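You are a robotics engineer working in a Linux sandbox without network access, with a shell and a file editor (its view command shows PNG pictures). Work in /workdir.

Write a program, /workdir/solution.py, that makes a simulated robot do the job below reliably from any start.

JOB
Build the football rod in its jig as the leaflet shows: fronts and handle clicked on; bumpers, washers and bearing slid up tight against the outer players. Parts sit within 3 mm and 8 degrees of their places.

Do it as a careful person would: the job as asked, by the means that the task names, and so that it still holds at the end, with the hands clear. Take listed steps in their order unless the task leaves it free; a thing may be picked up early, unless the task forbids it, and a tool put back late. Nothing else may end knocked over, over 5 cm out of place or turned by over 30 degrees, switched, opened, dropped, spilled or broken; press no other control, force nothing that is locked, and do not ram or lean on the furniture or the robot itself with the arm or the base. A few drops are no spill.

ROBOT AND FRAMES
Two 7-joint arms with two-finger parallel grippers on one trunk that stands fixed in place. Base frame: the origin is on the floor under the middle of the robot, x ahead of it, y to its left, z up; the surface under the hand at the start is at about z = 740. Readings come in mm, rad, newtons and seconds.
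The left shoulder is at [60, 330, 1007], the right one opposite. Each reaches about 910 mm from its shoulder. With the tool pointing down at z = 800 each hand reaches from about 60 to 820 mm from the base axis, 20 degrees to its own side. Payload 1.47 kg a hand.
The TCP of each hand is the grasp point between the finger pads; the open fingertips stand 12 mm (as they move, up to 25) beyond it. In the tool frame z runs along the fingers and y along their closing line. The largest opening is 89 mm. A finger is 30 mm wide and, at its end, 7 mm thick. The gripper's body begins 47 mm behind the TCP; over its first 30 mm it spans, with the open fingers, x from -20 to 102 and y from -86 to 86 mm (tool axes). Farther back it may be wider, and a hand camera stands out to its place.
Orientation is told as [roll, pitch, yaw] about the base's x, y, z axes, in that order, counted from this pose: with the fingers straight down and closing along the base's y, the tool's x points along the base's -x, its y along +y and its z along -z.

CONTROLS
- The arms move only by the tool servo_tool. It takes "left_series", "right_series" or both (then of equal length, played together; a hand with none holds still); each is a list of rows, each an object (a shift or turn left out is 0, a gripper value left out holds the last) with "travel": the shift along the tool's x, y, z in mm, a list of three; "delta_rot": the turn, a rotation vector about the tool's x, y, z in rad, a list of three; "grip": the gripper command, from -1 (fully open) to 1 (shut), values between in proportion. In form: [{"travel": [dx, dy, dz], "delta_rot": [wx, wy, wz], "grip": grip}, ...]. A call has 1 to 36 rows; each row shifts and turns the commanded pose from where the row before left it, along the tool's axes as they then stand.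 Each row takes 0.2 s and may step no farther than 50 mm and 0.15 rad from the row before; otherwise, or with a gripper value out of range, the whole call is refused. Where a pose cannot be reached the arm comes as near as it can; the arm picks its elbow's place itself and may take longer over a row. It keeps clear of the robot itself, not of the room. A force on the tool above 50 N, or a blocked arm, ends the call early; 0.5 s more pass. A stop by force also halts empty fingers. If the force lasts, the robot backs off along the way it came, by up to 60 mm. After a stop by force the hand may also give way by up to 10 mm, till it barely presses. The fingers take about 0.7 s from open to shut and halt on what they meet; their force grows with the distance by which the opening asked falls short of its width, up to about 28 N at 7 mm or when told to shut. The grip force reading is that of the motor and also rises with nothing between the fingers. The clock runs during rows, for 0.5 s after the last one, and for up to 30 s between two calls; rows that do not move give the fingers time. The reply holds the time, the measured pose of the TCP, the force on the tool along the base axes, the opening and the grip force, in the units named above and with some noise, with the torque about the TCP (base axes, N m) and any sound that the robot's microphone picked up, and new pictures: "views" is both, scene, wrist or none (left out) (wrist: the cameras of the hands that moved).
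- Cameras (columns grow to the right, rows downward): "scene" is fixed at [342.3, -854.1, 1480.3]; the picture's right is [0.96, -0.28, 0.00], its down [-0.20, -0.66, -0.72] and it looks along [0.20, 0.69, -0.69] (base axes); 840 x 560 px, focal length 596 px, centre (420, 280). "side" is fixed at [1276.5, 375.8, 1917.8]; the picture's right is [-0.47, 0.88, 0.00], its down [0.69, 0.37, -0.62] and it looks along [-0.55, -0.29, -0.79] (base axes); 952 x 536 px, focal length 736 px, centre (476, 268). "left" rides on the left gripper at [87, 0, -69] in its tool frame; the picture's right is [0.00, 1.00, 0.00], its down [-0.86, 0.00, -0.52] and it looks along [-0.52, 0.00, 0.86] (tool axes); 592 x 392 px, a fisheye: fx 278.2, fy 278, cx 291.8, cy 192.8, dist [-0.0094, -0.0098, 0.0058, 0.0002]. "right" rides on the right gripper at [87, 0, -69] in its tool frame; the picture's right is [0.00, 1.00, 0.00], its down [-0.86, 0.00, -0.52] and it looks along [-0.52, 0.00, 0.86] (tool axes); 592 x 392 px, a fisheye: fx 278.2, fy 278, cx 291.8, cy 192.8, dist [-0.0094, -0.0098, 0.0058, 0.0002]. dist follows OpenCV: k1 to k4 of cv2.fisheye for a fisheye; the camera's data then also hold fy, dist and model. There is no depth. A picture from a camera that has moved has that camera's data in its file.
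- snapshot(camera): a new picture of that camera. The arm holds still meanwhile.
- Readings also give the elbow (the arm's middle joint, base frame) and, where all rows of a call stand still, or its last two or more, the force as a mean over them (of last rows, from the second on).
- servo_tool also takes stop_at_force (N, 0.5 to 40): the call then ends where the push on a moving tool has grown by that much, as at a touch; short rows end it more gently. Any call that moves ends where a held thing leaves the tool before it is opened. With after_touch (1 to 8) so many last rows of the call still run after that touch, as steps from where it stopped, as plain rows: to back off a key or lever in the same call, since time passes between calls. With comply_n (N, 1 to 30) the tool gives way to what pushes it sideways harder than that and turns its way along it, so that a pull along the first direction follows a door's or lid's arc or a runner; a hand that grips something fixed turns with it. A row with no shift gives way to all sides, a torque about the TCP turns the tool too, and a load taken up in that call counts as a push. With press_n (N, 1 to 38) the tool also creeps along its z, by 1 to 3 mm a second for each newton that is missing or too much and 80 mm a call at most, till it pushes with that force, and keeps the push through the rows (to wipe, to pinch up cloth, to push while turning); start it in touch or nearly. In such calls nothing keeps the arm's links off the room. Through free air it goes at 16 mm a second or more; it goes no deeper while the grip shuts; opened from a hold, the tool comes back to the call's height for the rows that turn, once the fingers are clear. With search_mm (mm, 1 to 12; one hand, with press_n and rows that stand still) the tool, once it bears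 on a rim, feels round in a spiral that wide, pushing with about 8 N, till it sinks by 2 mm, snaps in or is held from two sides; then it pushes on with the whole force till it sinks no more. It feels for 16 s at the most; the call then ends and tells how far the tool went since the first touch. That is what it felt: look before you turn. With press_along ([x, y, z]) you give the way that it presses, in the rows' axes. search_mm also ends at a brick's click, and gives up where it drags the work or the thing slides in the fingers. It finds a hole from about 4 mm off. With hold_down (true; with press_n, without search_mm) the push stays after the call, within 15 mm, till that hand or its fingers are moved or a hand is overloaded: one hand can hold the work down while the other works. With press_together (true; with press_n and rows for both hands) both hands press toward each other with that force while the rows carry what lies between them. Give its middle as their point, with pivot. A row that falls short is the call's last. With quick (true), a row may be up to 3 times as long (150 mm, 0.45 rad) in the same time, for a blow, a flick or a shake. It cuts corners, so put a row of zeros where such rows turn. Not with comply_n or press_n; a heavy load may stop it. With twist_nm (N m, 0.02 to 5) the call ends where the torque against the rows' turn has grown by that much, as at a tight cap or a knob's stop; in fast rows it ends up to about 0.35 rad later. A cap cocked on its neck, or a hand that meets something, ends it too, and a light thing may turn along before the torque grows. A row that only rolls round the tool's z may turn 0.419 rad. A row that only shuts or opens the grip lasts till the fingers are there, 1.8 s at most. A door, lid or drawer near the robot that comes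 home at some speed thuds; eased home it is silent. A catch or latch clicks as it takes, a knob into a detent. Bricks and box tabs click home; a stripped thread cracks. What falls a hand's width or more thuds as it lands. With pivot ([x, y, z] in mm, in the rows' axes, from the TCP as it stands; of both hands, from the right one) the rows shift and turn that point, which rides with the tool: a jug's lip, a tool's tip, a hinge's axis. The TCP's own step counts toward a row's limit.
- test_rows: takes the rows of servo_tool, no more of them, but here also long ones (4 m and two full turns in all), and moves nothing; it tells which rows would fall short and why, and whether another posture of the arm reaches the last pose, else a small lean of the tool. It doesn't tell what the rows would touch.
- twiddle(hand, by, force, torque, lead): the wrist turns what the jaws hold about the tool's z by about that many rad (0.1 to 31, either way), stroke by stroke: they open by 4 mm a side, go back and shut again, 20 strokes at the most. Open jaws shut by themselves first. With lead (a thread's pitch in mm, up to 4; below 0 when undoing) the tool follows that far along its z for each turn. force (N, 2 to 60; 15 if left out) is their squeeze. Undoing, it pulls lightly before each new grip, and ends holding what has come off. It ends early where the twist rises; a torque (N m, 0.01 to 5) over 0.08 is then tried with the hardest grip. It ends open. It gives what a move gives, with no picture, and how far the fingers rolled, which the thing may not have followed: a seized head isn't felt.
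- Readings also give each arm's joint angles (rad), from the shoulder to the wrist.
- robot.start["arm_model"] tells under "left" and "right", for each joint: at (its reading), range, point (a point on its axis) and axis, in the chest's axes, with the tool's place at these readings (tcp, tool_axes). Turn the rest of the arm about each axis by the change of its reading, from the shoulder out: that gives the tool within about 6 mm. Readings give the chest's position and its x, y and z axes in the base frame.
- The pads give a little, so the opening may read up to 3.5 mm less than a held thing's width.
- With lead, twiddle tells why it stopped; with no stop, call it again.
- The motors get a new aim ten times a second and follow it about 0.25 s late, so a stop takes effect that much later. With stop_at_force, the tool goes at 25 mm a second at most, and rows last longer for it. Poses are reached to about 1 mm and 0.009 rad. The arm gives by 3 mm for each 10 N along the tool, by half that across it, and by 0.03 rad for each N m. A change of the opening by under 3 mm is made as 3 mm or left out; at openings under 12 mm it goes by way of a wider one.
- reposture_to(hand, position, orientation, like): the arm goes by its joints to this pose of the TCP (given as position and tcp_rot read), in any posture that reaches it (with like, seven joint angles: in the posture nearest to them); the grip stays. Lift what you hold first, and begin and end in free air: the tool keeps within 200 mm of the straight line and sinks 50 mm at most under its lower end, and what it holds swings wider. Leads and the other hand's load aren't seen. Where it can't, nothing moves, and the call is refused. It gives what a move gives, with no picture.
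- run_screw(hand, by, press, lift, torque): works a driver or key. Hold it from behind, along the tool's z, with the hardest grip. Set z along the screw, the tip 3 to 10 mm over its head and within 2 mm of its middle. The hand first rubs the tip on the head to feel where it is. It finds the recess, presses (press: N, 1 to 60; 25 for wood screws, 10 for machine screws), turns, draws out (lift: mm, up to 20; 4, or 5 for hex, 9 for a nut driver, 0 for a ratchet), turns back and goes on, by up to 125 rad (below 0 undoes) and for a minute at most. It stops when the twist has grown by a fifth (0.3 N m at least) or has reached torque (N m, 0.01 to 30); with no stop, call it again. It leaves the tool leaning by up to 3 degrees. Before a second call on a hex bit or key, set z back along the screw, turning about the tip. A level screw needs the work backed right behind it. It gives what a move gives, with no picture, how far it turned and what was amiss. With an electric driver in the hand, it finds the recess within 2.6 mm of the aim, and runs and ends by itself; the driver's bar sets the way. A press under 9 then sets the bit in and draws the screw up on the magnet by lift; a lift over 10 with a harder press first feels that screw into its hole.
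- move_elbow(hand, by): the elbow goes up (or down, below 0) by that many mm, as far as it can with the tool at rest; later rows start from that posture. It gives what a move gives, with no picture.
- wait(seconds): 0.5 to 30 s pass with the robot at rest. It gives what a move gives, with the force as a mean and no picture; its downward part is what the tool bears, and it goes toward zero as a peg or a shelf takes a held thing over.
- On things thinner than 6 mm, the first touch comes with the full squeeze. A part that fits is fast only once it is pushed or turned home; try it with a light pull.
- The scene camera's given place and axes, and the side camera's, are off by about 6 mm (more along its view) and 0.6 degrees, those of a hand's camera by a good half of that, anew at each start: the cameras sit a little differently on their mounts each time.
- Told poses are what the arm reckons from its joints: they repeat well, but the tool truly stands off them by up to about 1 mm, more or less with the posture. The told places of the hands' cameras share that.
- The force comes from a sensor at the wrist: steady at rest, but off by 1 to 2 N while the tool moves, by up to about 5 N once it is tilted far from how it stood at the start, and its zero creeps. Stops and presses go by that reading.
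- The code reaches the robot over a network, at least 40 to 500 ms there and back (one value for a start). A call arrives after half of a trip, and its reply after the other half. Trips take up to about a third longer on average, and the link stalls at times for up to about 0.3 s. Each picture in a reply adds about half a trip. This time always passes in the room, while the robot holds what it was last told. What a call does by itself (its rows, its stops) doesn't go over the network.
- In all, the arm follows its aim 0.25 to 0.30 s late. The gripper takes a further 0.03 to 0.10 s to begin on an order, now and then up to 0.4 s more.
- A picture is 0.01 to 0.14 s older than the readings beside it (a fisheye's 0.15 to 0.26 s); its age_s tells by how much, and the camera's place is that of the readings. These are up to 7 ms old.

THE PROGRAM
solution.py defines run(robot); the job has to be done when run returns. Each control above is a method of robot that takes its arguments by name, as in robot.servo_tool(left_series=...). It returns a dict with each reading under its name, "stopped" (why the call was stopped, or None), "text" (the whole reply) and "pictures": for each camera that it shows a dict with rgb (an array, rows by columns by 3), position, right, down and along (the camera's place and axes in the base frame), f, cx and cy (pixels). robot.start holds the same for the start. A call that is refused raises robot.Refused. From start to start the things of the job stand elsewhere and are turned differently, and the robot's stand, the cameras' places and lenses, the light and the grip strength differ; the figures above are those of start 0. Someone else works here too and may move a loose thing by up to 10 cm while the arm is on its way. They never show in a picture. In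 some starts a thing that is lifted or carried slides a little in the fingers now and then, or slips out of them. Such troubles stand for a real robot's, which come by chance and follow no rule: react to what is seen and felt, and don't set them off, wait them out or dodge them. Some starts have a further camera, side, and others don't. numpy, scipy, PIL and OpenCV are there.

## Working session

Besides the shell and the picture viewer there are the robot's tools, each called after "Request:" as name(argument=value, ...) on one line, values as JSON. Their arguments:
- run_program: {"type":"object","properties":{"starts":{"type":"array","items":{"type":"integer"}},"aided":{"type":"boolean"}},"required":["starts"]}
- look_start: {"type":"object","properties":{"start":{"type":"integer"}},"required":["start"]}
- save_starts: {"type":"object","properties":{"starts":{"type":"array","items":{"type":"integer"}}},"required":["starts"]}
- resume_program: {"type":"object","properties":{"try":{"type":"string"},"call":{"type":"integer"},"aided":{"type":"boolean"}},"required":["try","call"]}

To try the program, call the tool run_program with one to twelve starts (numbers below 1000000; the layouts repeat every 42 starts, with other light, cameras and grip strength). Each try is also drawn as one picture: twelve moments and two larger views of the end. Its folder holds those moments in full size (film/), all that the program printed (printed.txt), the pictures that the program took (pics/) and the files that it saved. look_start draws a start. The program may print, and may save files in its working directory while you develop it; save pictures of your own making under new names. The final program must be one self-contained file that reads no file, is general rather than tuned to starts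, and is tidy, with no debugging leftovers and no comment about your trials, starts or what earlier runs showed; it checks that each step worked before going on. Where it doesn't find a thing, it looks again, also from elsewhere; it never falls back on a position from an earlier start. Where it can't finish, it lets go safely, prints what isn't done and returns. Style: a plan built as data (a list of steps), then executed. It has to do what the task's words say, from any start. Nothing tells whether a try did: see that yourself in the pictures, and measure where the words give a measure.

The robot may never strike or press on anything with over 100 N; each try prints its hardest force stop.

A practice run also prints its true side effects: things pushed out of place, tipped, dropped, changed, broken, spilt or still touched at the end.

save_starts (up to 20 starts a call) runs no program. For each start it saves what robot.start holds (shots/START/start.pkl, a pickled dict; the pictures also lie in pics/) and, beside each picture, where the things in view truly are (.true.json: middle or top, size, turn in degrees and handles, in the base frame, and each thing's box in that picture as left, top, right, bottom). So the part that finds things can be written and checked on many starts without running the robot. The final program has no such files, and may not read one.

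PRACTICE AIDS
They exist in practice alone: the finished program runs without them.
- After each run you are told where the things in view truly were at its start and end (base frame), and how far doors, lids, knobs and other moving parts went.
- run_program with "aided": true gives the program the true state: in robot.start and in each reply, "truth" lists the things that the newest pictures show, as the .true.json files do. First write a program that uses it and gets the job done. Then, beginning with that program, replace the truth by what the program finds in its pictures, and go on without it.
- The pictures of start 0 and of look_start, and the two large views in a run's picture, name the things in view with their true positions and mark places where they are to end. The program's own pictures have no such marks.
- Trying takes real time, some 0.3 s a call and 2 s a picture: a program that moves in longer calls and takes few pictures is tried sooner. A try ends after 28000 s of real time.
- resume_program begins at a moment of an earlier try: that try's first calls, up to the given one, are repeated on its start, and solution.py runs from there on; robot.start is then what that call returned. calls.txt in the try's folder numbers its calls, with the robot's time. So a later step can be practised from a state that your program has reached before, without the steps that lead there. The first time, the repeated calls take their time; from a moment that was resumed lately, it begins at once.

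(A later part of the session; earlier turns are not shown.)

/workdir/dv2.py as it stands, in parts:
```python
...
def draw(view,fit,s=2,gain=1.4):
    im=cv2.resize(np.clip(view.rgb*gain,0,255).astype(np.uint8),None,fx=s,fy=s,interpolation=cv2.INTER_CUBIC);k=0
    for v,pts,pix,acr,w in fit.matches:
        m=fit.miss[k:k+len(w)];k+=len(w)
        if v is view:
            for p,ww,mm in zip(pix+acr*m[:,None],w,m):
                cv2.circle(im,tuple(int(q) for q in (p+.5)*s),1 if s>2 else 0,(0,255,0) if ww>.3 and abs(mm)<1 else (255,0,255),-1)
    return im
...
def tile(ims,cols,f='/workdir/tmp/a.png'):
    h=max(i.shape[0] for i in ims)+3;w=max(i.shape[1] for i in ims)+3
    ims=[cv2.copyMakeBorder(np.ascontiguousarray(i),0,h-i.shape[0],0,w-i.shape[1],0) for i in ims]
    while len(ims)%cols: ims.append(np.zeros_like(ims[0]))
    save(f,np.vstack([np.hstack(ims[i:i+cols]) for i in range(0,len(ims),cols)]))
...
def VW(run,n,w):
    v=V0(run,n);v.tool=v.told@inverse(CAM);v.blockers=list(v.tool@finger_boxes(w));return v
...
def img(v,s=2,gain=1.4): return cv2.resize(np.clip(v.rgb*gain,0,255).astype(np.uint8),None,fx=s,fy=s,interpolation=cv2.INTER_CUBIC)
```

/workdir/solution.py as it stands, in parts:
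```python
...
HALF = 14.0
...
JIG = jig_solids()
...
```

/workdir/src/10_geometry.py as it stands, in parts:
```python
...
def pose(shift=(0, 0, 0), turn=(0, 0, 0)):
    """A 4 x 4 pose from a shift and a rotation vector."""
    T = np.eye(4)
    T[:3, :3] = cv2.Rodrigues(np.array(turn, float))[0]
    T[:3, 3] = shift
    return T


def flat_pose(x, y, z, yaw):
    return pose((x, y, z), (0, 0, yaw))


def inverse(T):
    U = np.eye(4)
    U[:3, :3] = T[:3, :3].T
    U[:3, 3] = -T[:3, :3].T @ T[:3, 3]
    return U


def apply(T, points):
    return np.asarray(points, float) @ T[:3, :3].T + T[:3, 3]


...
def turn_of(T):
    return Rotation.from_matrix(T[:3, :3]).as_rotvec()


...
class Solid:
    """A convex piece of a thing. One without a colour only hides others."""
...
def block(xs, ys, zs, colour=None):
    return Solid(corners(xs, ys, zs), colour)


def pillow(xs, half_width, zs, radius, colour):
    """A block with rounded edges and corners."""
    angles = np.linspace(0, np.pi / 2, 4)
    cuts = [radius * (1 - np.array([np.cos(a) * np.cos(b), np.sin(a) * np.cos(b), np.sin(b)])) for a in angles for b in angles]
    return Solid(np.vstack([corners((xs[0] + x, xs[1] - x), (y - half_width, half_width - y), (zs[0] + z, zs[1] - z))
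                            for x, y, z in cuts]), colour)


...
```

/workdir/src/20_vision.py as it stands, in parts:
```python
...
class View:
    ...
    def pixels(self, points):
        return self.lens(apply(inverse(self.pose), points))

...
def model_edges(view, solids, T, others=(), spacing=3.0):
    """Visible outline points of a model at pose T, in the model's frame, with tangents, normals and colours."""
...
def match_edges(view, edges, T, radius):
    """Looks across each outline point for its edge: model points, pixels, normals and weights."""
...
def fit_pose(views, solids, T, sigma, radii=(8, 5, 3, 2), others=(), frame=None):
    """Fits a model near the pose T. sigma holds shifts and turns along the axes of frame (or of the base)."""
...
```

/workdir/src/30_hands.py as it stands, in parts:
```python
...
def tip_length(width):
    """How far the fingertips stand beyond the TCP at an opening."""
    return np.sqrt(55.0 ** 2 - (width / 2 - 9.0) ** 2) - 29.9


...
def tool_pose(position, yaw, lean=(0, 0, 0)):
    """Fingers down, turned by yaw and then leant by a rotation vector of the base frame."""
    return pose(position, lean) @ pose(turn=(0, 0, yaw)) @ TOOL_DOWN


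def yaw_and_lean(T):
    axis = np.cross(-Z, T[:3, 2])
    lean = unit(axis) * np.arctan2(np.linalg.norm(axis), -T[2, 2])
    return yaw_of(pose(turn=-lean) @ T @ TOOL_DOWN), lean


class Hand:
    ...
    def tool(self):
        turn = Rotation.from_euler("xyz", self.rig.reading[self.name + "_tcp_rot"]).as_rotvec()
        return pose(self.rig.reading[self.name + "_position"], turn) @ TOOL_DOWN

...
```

View /workdir/tmp/a.png

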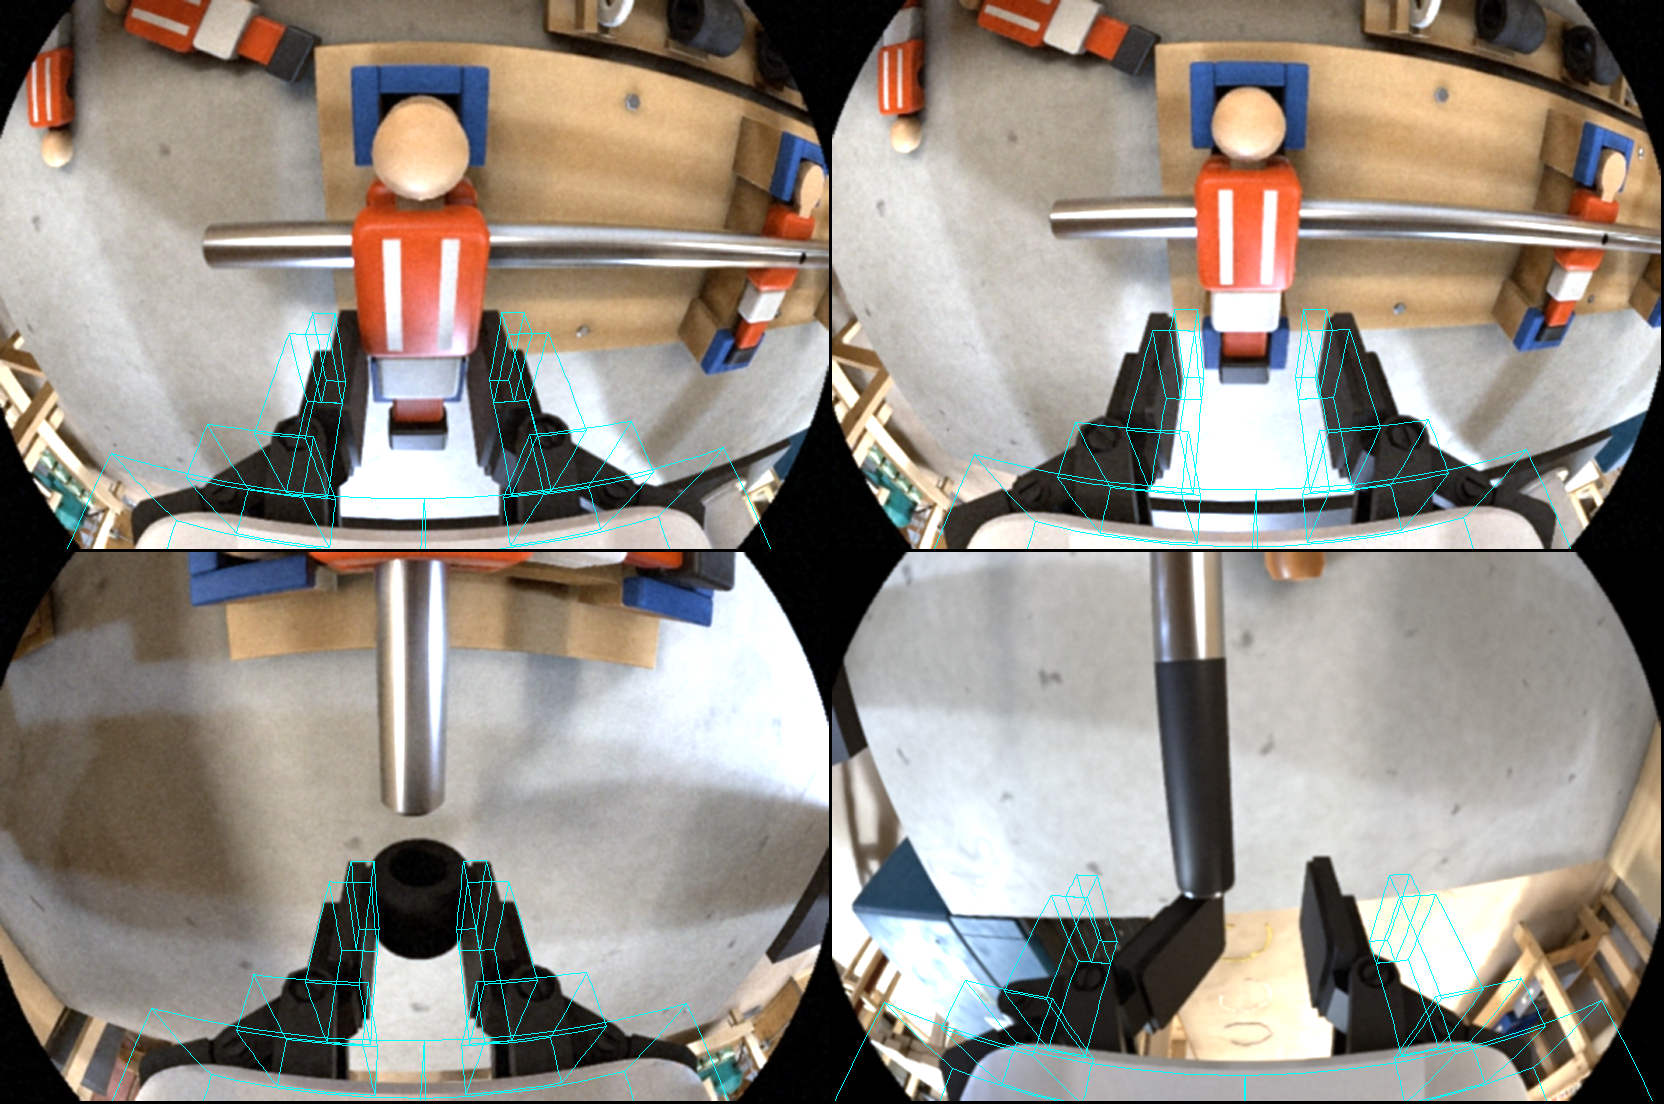

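```bash
cd /workdir && cat > m13.py <<'E'
from dv2 import *
import time
J=flat_pose(531.8,-14.5,740,0.0007)
ims=[]
def go(v,kind,T,sig,others=(),radii=(8,5,3,2),frame=None,half=130,s=3):
    t=time.time();f=fit_pose([v],kind.solids,T,sig,radii,others,frame)
    print(kind.name,f.pose[:3,3].round(2),np.degrees(turn_of(f.pose@inverse(T))).round(2),round(f.agreement,2),f.count,round(time.time()-t,2))
    c=v.pixels(f.pose[:3,3]).astype(int)*s;im=draw(v,f,s,1.8)
    im=cv2.copyMakeBorder(im,600,600,600,600,0);h=half*2
    ims.append(im[600+c[1]-h:600+c[1]+h,600+c[0]-h:600+c[0]+h]);return f
if __name__=='__main__':
  v=VW('011',152,50);go(v,FRONT,flat_pose(501,346,740,np.radians(257)),[4,4,0,0,0,.05])
  v=VW('011',158,34);print(v.tool[:3,3]);g=tool_pose((-14,0,2+tip_length(34)),np.pi)
  f=go(v,FRONT,v.tool@inverse(g),[3,.3,2,.01,.05,.01],s=2)
  go(v,JIG,J,[2,2,.5,0,0,.003],list(f.pose@FRONT.boxes),s=1)
  v=VW('011',162,46);go(v,FRONT,J@pose((0,185,56)),[2,2,2,.03,.03,.03],s=2)
  go(v,JIG,J,[2,2,.5,0,0,.003],list(J@pose((0,185,56))@FRONT.boxes),s=1)
  v=VW('011',174,50);go(v,FRONT,J@pose((0,185,56)),[2,2,2,.03,.03,.03],s=2)
  tile(ims,3)
E
python m13.py; ls runs/008_start0/pics/*.png | xargs -n1 basename | tr '\n' ' '
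```

```text
front [501.54 346.33 740.  ] [-0.    0.   -0.01] 0.74 367 0.05
[517.45163041 170.80203298 836.85436982]
front [531.92 170.68 811.74] [ 0.21 -1.84  0.09] 0.7 399 0.06
jig [532.33 -14.71 740.21] [ 0.    0.   -0.07] 0.92 197 0.05
front [532.16 170.85 797.31] [-0.78 -2.06 -0.32] 0.62 355 0.04
jig [532.76 -14.65 740.44] [ 0.    0.   -0.08] 0.92 243 0.05
front [532.19 169.65 796.86] [ 1.14 -0.91 -0.49] 0.75 297 0.04
000_left.png 000_right.png 000_scene.png 000_side.png 004_left.png 006_left.png 009_left.png 011_left.png 014_left.png 016_left.png 019_left.png 021_left.png 024_left.png 037_right.png 046_right.png 051_right.png 062_right.png 071_right.png 076_right.png 087_right.png 106_right.png 113_right.png 117_right.png 121_left.png 122_right.png 125_left.png 126_right.png 134_left.png 135_right.png 140_left.png 141_right.png 
```

View /workdir/tmp/a.png

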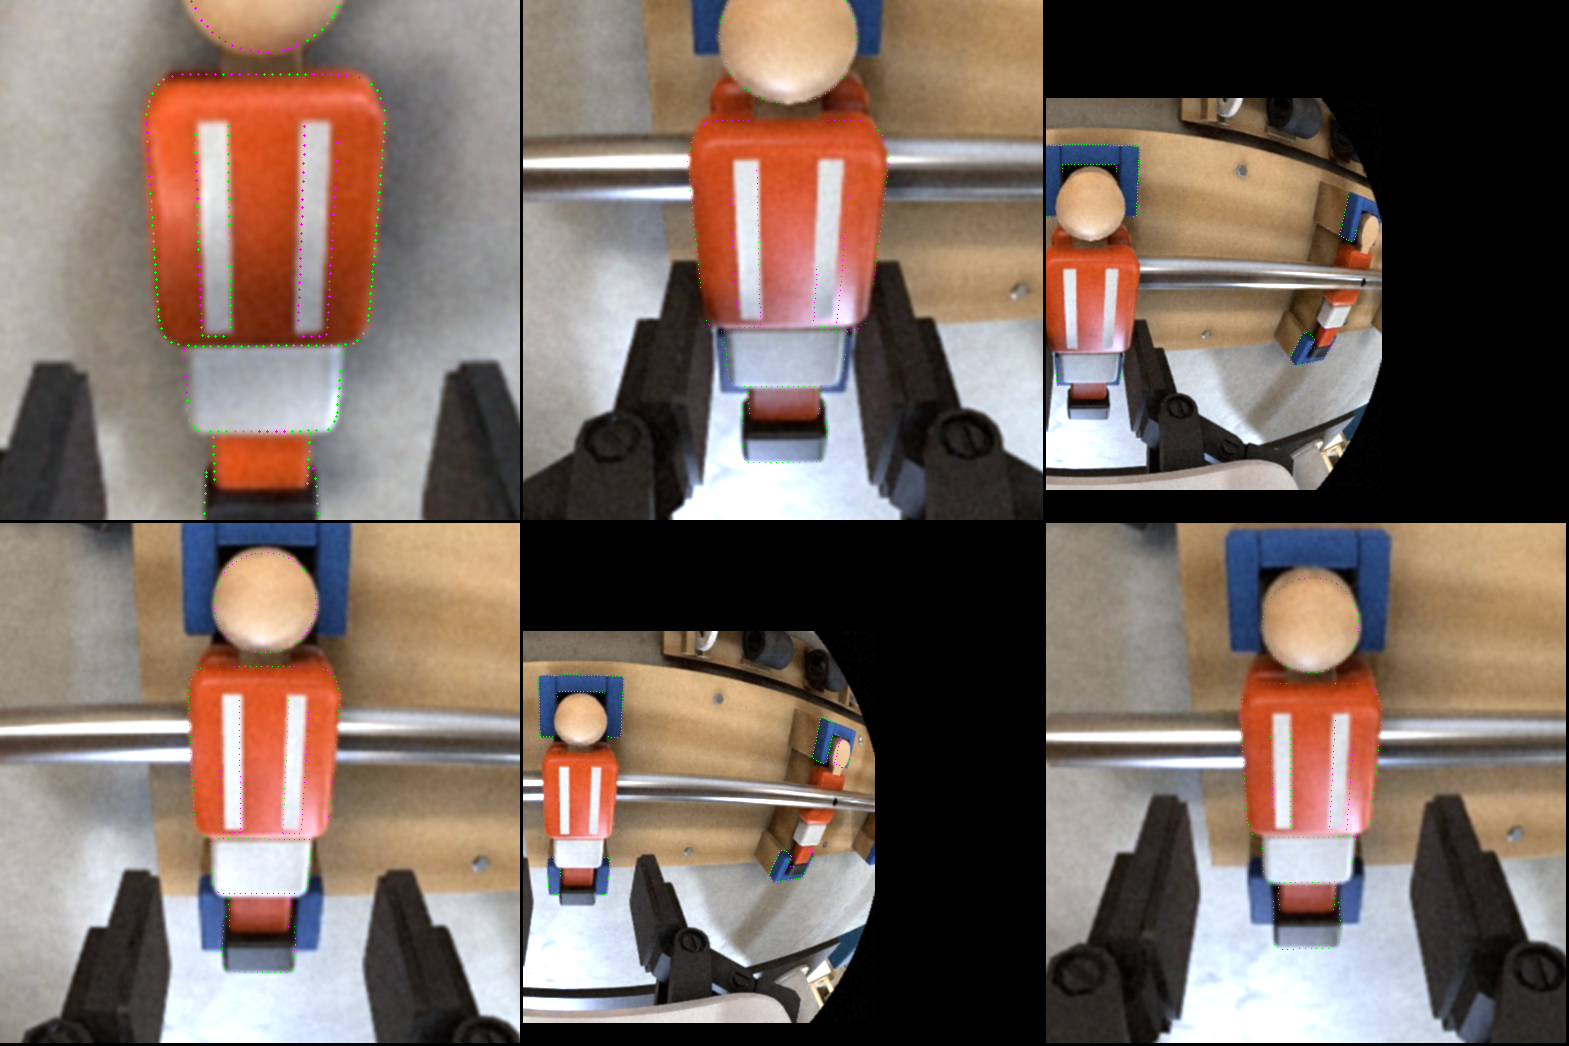

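```bash
cd /workdir && cat > m14.py <<'E'
from dv2 import *
fs=[37,46,51,62,71,76,87,106,113,117]
ims=[]
for n in fs:
    v=VW('008',n,50);print(n,v.tool[:3,3].round(1),round(yaw_and_lean(v.tool)[0],2));ims.append(img(v,.8,1.8))
for n in (16,19,21,24):
    v=VW('008',n,50);print(n,v.tool[:3,3].round(1),round(yaw_and_lean(v.tool)[0],2));ims.append(img(v,.8,1.8))
tile(ims,4)
E
python m14.py
```

```text
37 [ 516.9 -340.7  790.6] 2.57
46 [530.2 171.2 822.9] -3.14
51 [529.2 171.5 858. ] -3.14
62 [ 547.8 -514.7  790.5] -0.7
71 [530.2 -14.1 822.2] -3.14
76 [530.1 -13.8 858. ] -3.14
87 [ 711.8 -394.6  791.1] 0.28
106 [ 615.1 -383.5  790.3] 0.28
113 [ 530.1 -199.4  820.9] -3.14
117 [ 530.2 -199.4  857.8] 3.14
16 [500.9 346.5 810.6] 1.34
19 [501.  345.9 811. ] 1.34
21 [501.4 345.9 810.8] 2.9
24 [501.6 345.6 811. ] -1.88
```

View /workdir/tmp/a.png

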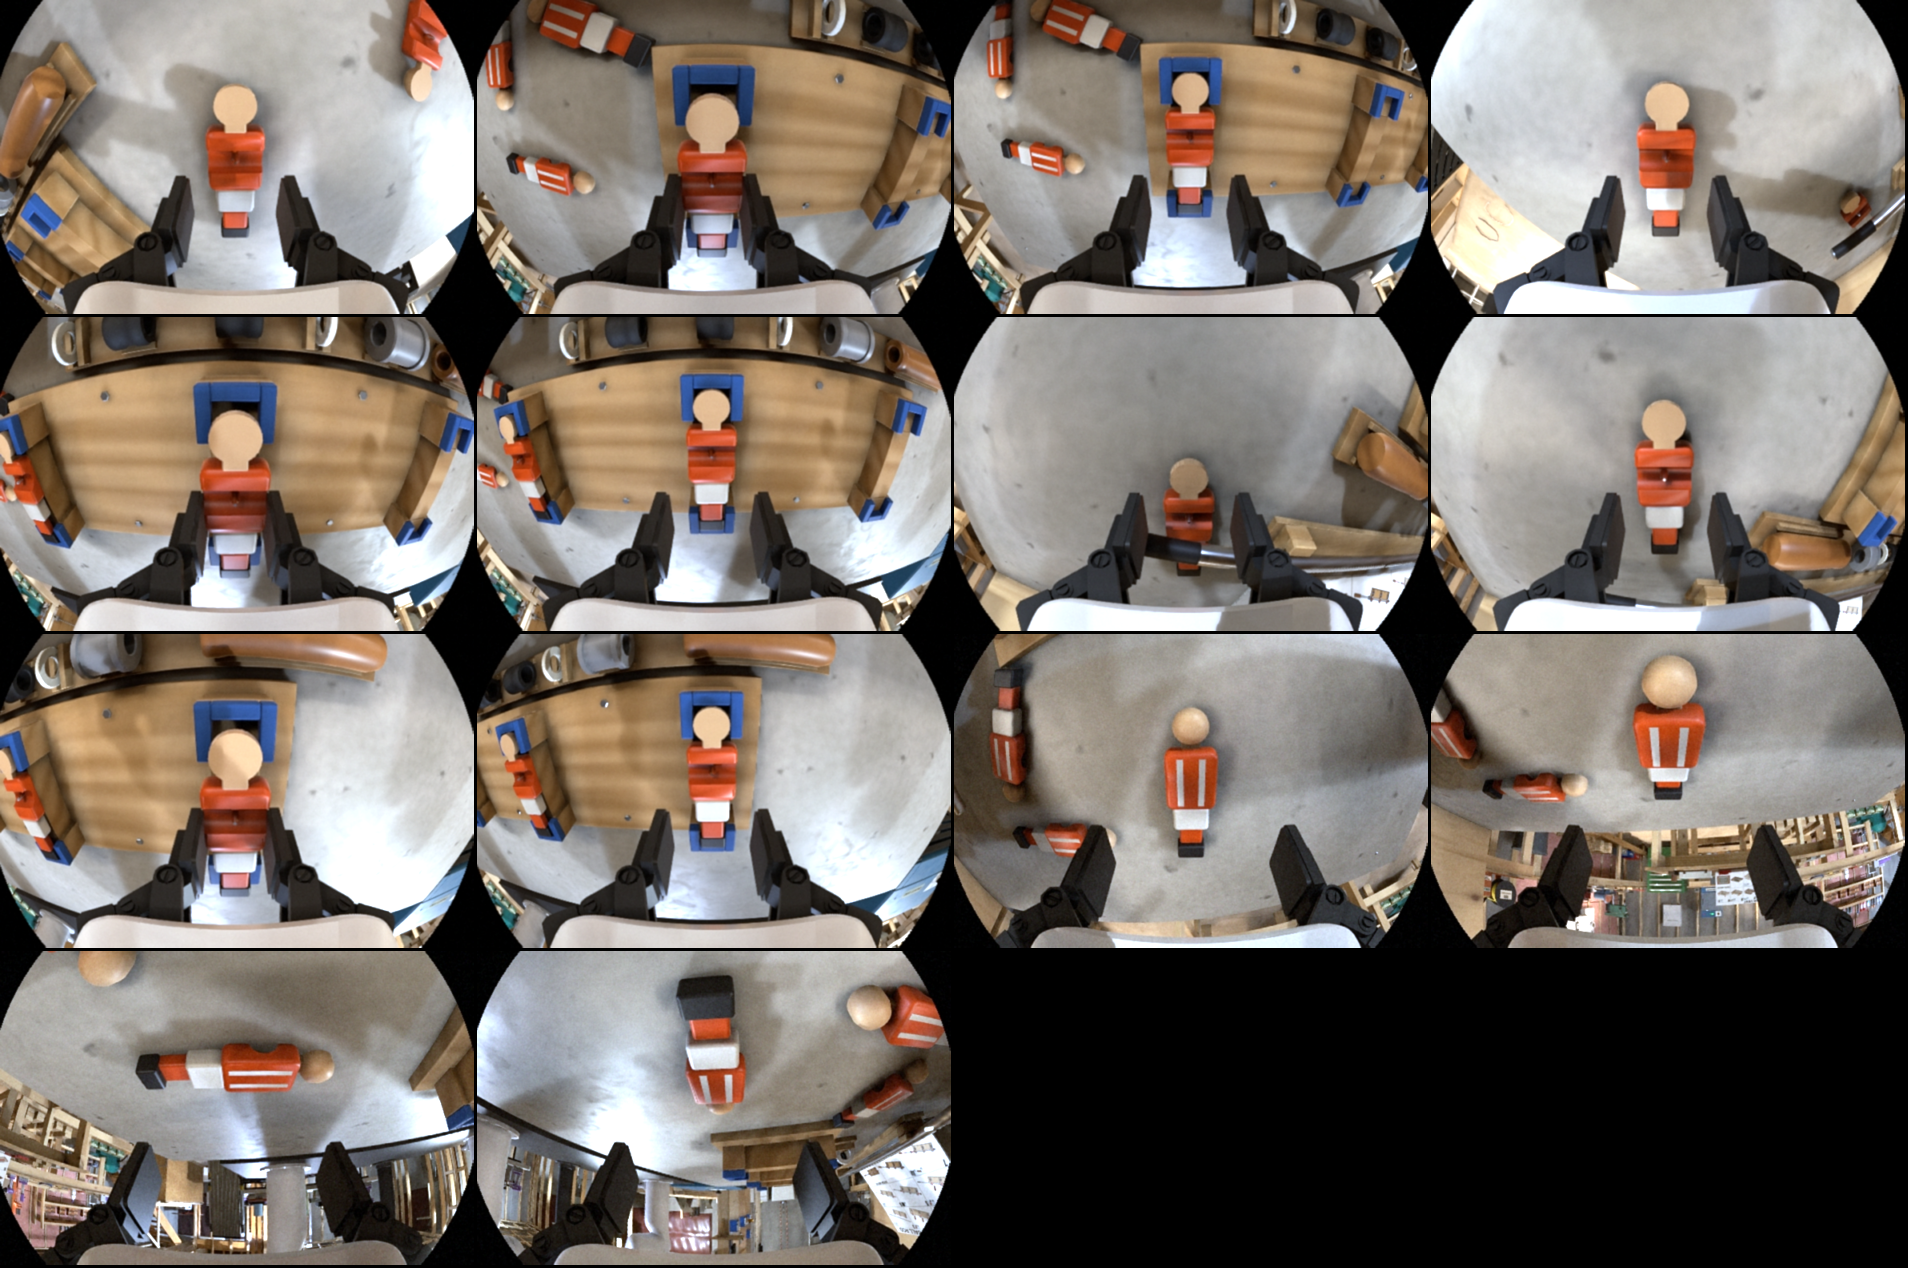

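```bash
cd /workdir && cat > sb.py <<'E'
"""shape bundle: refine shape parameters on many views"""
from dv2 import *
def support(solid,n): return (n@solid.points.T).max(1)
def bundle(build,theta,free,obs,iters=4,radius=3,prior=1.5):
    # obs: list of dict(view,name,T,sig,others)
    theta=dict(theta)
    for it in range(iters):
        rows=[];rhs=[];cache={}
        N=len(free)+6*len(obs)
        ag=[]
        for k,o in enumerate(obs):
            if o['name'] not in cache:
                cache[o['name']]=[build(o['name'],theta)]+[build(o['name'],{**theta,f:theta[f]+.2}) for f in free]
            S=cache[o['name']];v=o['view']
            o.setdefault('T0',o['T'])
            f=fit_pose([v],S[0],o['T0'],o['sig'],(8,5,3,2),o.get('others',()),o['T0']);o['fit']=f;T=f.pose;ag.append(round(f.agreement,2))
            e=model_edges(v,S[0],T,o.get('others',()),2.);pts,pix,acr,w=match_edges(v,e,T,radius)
            n=e[2];miss=np.sum((v.pixels(apply(T,pts))-pix)*acr,1)
            ppm=np.sum((v.pixels(apply(T,pts+.1*n))-v.pixels(apply(T,pts)))*acr,1)*10
            own=np.argmin([np.abs(support(s,n)-np.sum(pts*n,1))+np.maximum((pts@s.planes[:,:3].T+s.planes[:,3]).max(1),0)+(0 if s.colour else 9) for s in S[0]],0)
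            A=np.zeros((len(pts),N))
            for j in range(len(free)):
                for i in set(own):
                    m=own==i;A[m,j]=(support(S[j+1][i],n[m])-support(S[0][i],n[m]))/.2*ppm[m]
            for j in range(6):
                d=np.zeros(6);d[j]=1e-3
                A[:,len(free)+6*k+j]=np.sum((v.pixels(apply(T@pose(d[:3],d[3:]),pts))-v.pixels(apply(T,pts)))*acr,1)*1e3
            ww=np.sqrt(.3*w/(1+(miss/1.5)**2)**2)
            rows.append(A*ww[:,None]);rhs.append(-miss*ww)
            P=np.zeros((6,N));sig=np.maximum(o['sig'],1e-4);P[range(6),len(free)+6*k+np.arange(6)]=1/sig;rows.append(P);rhs.append(-f.x/sig)
        P=np.zeros((len(free),N));P[:,:len(free)]=np.eye(len(free))/prior;rows.append(P);rhs.append(np.zeros(len(free)))
        A=np.vstack(rows);x=np.linalg.lstsq(A,np.concatenate(rhs),rcond=None)[0];sd=np.sqrt(np.diag(np.linalg.inv(A.T@A)))
        print(it,ag)
        for j,f in enumerate(free): theta[f]+=x[j]
    print({f:(round(float(theta[f]),2),round(float(sd[j]),2)) for j,f in enumerate(free)})
    return theta
def crop(v,f,s=3,h=280,gain=1.8,at=None):
    c=v.pixels(f.pose[:3,3] if at is None else at).astype(int)*s;im=cv2.copyMakeBorder(draw(v,f,s,gain),900,900,900,900,0)
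    hx,hy=(h,h) if np.isscalar(h) else h
    return im[900+c[1]-hy:900+c[1]+hy,900+c[0]-hx:900+c[0]+hx]
E
cat > m15.py <<'E'
from sb import *
J=flat_pose(531.8,-14.5,740,0.0007)
th=dict(f0=-60,f1=-46.3,fw=10.9,fh=13.8,fr=1.8,l0=-49,l1=-26,lw=9,lh=7.8,lr=1.5,s0=-29,s1=-8,sw=13.2,sh=12,sr=2.8,t0=-9.4,t1=34,tw=17,th=14,tr=4.2,hc=48.4,hx=11.6,hy=11.6,hz=13,h0=0,p0=-5.4,p1=30,pa=5.3,pb=9.8,pz=14.1,nw=6,n0=33,nz=0,z0=0)
def build(name,t):
    def height(h): return h if name=='front' else HALF-h
    S=[pillow((t[k+'0'],t[k+'1']),t[k+'w'],sorted((height(t['z0']),height(t[k+'h']))),t[k+'r'],c) for k,c in zip('flst',('black','orange','white','orange'))]
    S.append(Solid(np.array([(t['hc']+t['hx']*np.cos(a)*np.cos(b),t['hy']*np.sin(a)*np.cos(b),height(t['h0']+t['hz']*np.sin(b))) for a in np.arange(32)*np.pi/16 for b in np.linspace(0,np.pi/2,8)]),'tan'))
    S.append(block((t['n0'],39),(-t['nw'],t['nw']),(height(t['nz']),height(3)),None if name=='front' else 'tan'))
    S.append(block((5.6,21.6),(-17.6,17.6),(height(-.2),height(6)),None))
    if name=='front': S+=[block((t['p0'],t['p1']),(s*t['pa'],s*t['pb']),(HALF-1,t['pz']),'white') for s in (-1,1)]
    return S
F1=flat_pose(501.4,346.2,740,np.radians(257));tab=[2,2,.3,.002,.002,.03]
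obs=[dict(view=VW('008',n,88),name='front',T=F1,sig=tab) for n in (16,19,21,24)]
obs+=[dict(view=VW('011',152,50),name='front',T=F1,sig=tab),dict(view=VW('011',188,50),name='front',T=flat_pose(636,369,740,np.radians(170)),sig=tab),dict(view=VW('011',224,50),name='front',T=flat_pose(635,265,740,np.radians(60)),sig=tab)]
g=tool_pose((-14,0,2+tip_length(34)),np.pi)
for n in (158,195,233):
    v=VW('011',n,34);obs.append(dict(view=v,name='front',T=v.tool@inverse(g),sig=[2,.3,.5,.005,.005,.005]))
for n,P in ((37,(517,-341,-33)),(62,(548,-515,140))):
    obs.append(dict(view=VW('008',n,50),name='back',T=flat_pose(*P[:2],740,np.radians(P[2])),sig=[2,2,.5,.003,.01,.03]))
for n,y in ((51,185),(76,0),(117,-185)):
    obs.append(dict(view=VW('008',n,46),name='back',T=J@pose((0,y,42)),sig=[2,2,.5,.003,.005,.01]))
g=tool_pose((0,0,2+tip_length(34)),np.pi)
for n in (46,71,113):
    v=VW('008',n,34);obs.append(dict(view=v,name='back',T=v.tool@inverse(g),sig=[2,.3,.5,.005,.01,.005]))
if __name__=='__main__':
    th=bundle(build,th,[k for k in th if k not in('f0','l0','l1','s1')],obs,5)
    for o in obs: print(o['name'],o['fit'].pose[:3,3].round(2),o['fit'].x.round(3))
    tile([crop(o['view'],o['fit'],3,(200,330)) for o in [obs[i] for i in (0,1,3,7,10,12,15,17)]],4)
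E
python m15.py
```

```text
0 [0.79, 0.7, 0.74, 0.72, 0.75, 0.71, 0.63, 0.54, 0.56, 0.55, 0.78, 0.83, 0.8, 0.82, 0.75, 0.59, 0.75, 0.67]
1 [0.91, 0.84, 0.78, 0.81, 0.89, 0.89, 0.87, 0.82, 0.76, 0.79, 0.75, 0.81, 0.8, 0.82, 0.76, 0.62, 0.75, 0.69]
2 [0.92, 0.85, 0.84, 0.84, 0.87, 0.9, 0.9, 0.83, 0.68, 0.75, 0.83, 0.85, 0.78, 0.8, 0.71, 0.61, 0.78, 0.72]
3 [0.94, 0.86, 0.85, 0.85, 0.88, 0.9, 0.89, 0.79, 0.65, 0.72, 0.86, 0.83, 0.76, 0.77, 0.74, 0.65, 0.81, 0.74]
4 [0.93, 0.9, 0.82, 0.84, 0.88, 0.89, 0.88, 0.8, 0.66, 0.74, 0.86, 0.85, 0.75, 0.78, 0.72, 0.65, 0.81, 0.73]
{'f1': (-45.75, 0.29), 'fw': (11.02, 0.06), 'fh': (14.27, 0.22), 'fr': (3.0, 0.27), 'lw': (9.17, 0.09), 'lh': (9.26, 0.35), 'lr': (3.2, 0.35), 's0': (-29.25, 0.26), 'sw': (13.03, 0.07), 'sh': (13.52, 0.18), 'sr': (3.48, 0.26), 't0': (-9.46, 0.23), 't1': (33.36, 0.22), 'tw': (17.06, 0.05), 'th': (14.79, 0.16), 'tr': (4.35, 0.21), 'hc': (47.98, 0.21), 'hx': (12.01, 0.06), 'hy': (11.76, 0.04), 'hz': (13.65, 0.35), 'h0': (1.56, 0.22), 'p0': (-5.62, 1.5), 'p1': (29.51, 1.5), 'pa': (4.97, 1.5), 'pb': (9.11, 1.5), 'pz': (14.26, 1.5), 'nw': (5.8, 0.1), 'n0': (33.57, 0.46), 'nz': (-1.0, 0.8), 'z0': (-0.59, 0.17)}
front [501.52 345.84 740.  ] [0.321 0.201 0.004 0.    0.    0.007]
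front [501.28 343.62 739.97] [ 2.539e+00  4.660e-01 -3.400e-02 -0.000e+00 -0.000e+00  1.000e-03]
front [502.36 345.77 740.02] [0.199 1.028 0.017 0.    0.    0.017]
front [501.72 345.98 740.02] [0.144 0.361 0.017 0.    0.    0.005]
front [501.58 345.87 740.03] [ 0.285  0.248  0.027 -0.     0.     0.004]
front [636.48 369.11 739.96] [-0.451 -0.196 -0.044 -0.     0.     0.003]
front [635.22 265.21 740.21] [ 0.292 -0.08   0.206  0.    -0.    -0.006]
front [532.14 170.7  810.4 ] [ 0.557 -0.097 -0.013  0.    -0.001  0.001]
front [533.01 -14.89 809.35] [ 1.077 -0.044 -0.936  0.    -0.002 -0.002]
front [ 532.31 -200.37  810.64] [ 1.173e+00 -9.100e-02 -2.410e-01  0.000e+00 -2.000e-03 -1.000e-03]
back [ 516.6  -340.88  740.2 ] [-0.4   -0.114  0.196  0.     0.001  0.004]
back [ 547.03 -513.73  739.91] [ 1.565 -0.35  -0.09  -0.    -0.002 -0.004]
back [531.27 170.85 781.93] [-0.401  0.346 -0.066 -0.     0.    -0.001]
back [531.54 -14.01 782.07] [-0.265  0.489  0.068 -0.     0.001 -0.001]
back [ 531.47 -199.5   782.05] [-0.46   0.004  0.054 -0.    -0.     0.002]
back [531.73 171.19 795.35] [ 1.665e+00  2.300e-02 -1.035e+00  0.000e+00 -2.300e-02 -1.000e-03]
back [531.13 -14.35 795.85] [ 1.047e+00 -2.200e-02  1.970e-01 -0.000e+00 -4.000e-03 -1.000e-03]
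back [ 530.11 -199.4   794.77] [-0.016  0.019  0.401 -0.     0.    -0.   ]
```

View /workdir/tmp/a.png

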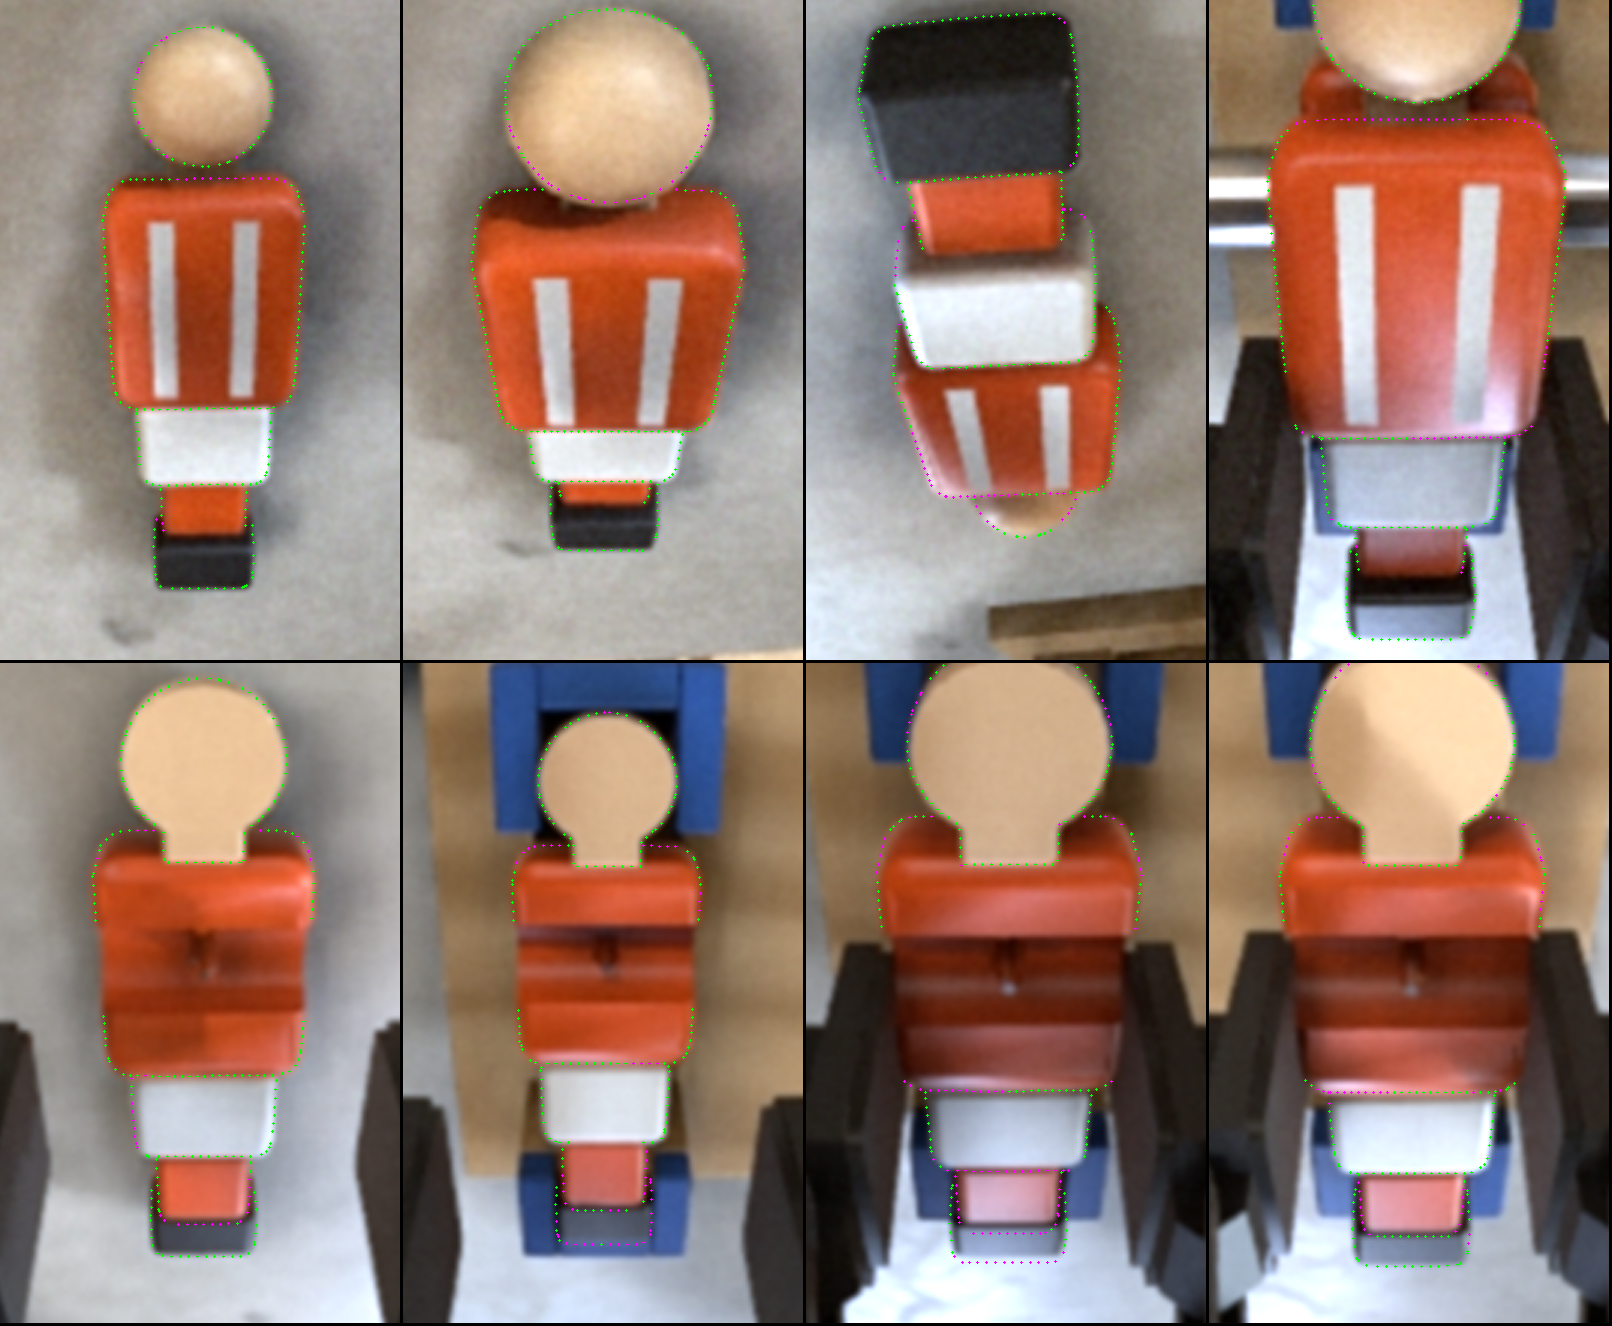

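```bash
cd /workdir && cat > m16.py <<'E'
from m15 import *
th.update(f1=-46,fw=11,fh=14,fr=2.5,l0=-48,lw=9,lh=8.5,lr=2.5,s0=-29.2,sw=13,sh=12.5,sr=3,t0=-9.5,t1=33.5,hc=48,hx=12,hy=11.8,hz=13,pa=5,pb=9.2,p0=-5.5,p1=29.5,pz=14.1,n0=33.5,nw=5.8)
for o in obs:
    o['sig']=np.array(o['sig']);o['sig'][2]=1.;o['sig'][3:5]=np.maximum(o['sig'][3:5],.005)
th=bundle(build,th,[k for k in th if k not in('f0','l1','s1','th','z0','pz','fh','nz','tw')],obs,6)
for o in obs: print(o['name'],o['fit'].pose[:3,3].round(2),o['fit'].x.round(3))
tile([crop(o['view'],o['fit'],3,(200,330)) for o in [obs[i] for i in (0,1,2,8,10,12,15,17)]],4)
E
python m16.py
```

```text
0 [0.93, 0.85, 0.78, 0.86, 0.91, 0.93, 0.9, 0.82, 0.77, 0.77, 0.79, 0.86, 0.81, 0.82, 0.72, 0.68, 0.73, 0.7]
1 [0.94, 0.86, 0.84, 0.88, 0.91, 0.92, 0.92, 0.83, 0.76, 0.79, 0.82, 0.88, 0.83, 0.81, 0.78, 0.7, 0.78, 0.68]
2 [0.92, 0.86, 0.85, 0.88, 0.91, 0.94, 0.92, 0.86, 0.77, 0.8, 0.9, 0.9, 0.81, 0.78, 0.72, 0.73, 0.8, 0.79]
3 [0.92, 0.89, 0.85, 0.88, 0.91, 0.93, 0.92, 0.85, 0.77, 0.81, 0.91, 0.91, 0.8, 0.79, 0.76, 0.76, 0.79, 0.78]
4 [0.92, 0.9, 0.85, 0.88, 0.9, 0.92, 0.93, 0.85, 0.76, 0.8, 0.9, 0.92, 0.82, 0.78, 0.76, 0.77, 0.81, 0.81]
5 [0.92, 0.92, 0.84, 0.88, 0.89, 0.92, 0.92, 0.85, 0.78, 0.81, 0.9, 0.91, 0.79, 0.76, 0.74, 0.78, 0.79, 0.81]
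{'f1': (-45.87, 0.3), 'fw': (10.94, 0.06), 'fr': (2.51, 0.23), 'l0': (-47.5, 0.42), 'lw': (9.15, 0.1), 'lh': (8.68, 0.28), 'lr': (2.23, 0.44), 's0': (-29.53, 0.27), 'sw': (13.02, 0.07), 'sh': (13.05, 0.15), 'sr': (3.15, 0.24), 't0': (-9.57, 0.22), 't1': (32.82, 0.22), 'tr': (3.51, 0.15), 'hc': (47.89, 0.23), 'hx': (12.04, 0.06), 'hy': (11.75, 0.04), 'hz': (13.54, 0.35), 'h0': (1.32, 0.18), 'p0': (-5.16, 0.24), 'p1': (29.16, 0.42), 'pa': (4.93, 0.03), 'pb': (9.03, 0.04), 'nw': (5.86, 0.08), 'n0': (32.81, 0.24)}
front [501.52 345.83 740.03] [0.335 0.202 0.034 0.    0.    0.007]
front [501.29 343.61 740.24] [ 2.549e+00  4.750e-01  2.400e-01 -0.000e+00 -2.000e-03  2.000e-03]
front [502.14 345.55 740.27] [ 0.471  0.866  0.275 -0.     0.003  0.003]
front [501.86 346.38 740.54] [-0.277  0.41   0.535  0.    -0.001  0.005]
front [501.58 345.76 740.21] [ 0.389  0.275  0.21  -0.    -0.     0.004]
front [636.42 369.12 740.04] [-0.39  -0.192  0.042  0.    -0.     0.002]
front [635.33 265.44 740.49] [ 0.545 -0.068  0.489 -0.    -0.    -0.006]
front [532.15 170.72 810.47] [ 0.567 -0.075  0.056 -0.    -0.002  0.002]
front [532.47 -14.92 808.69] [ 0.536 -0.073 -1.595 -0.     0.002 -0.002]
front [ 532.17 -200.33  810.5 ] [ 1.033e+00 -5.800e-02 -3.770e-01 -0.000e+00 -2.000e-03 -1.000e-03]
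back [ 516.85 -341.02  740.2 ] [-0.117 -0.102  0.196  0.     0.002  0.004]
back [ 546.92 -513.65  739.99] [ 1.69e+00 -3.41e-01 -1.00e-02 -0.00e+00  1.00e-03 -4.00e-03]
back [531.47 170.86 781.72] [-0.199  0.36  -0.276 -0.     0.    -0.001]
back [531.76 -13.99 781.76] [-0.038  0.507 -0.241 -0.    -0.    -0.   ]
back [ 531.69 -199.5   782.07] [-0.242 -0.     0.075 -0.     0.     0.003]
back [531.4  171.19 795.02] [ 1.337e+00  2.600e-02 -1.367e+00  0.000e+00 -1.200e-02 -1.000e-03]
back [531.71 -14.32 796.43] [ 1.626e+00  6.000e-03  7.770e-01 -0.000e+00 -4.000e-03 -1.000e-03]
back [ 530.83 -199.39  795.38] [ 0.704  0.018  1.011 -0.    -0.002 -0.   ]
```

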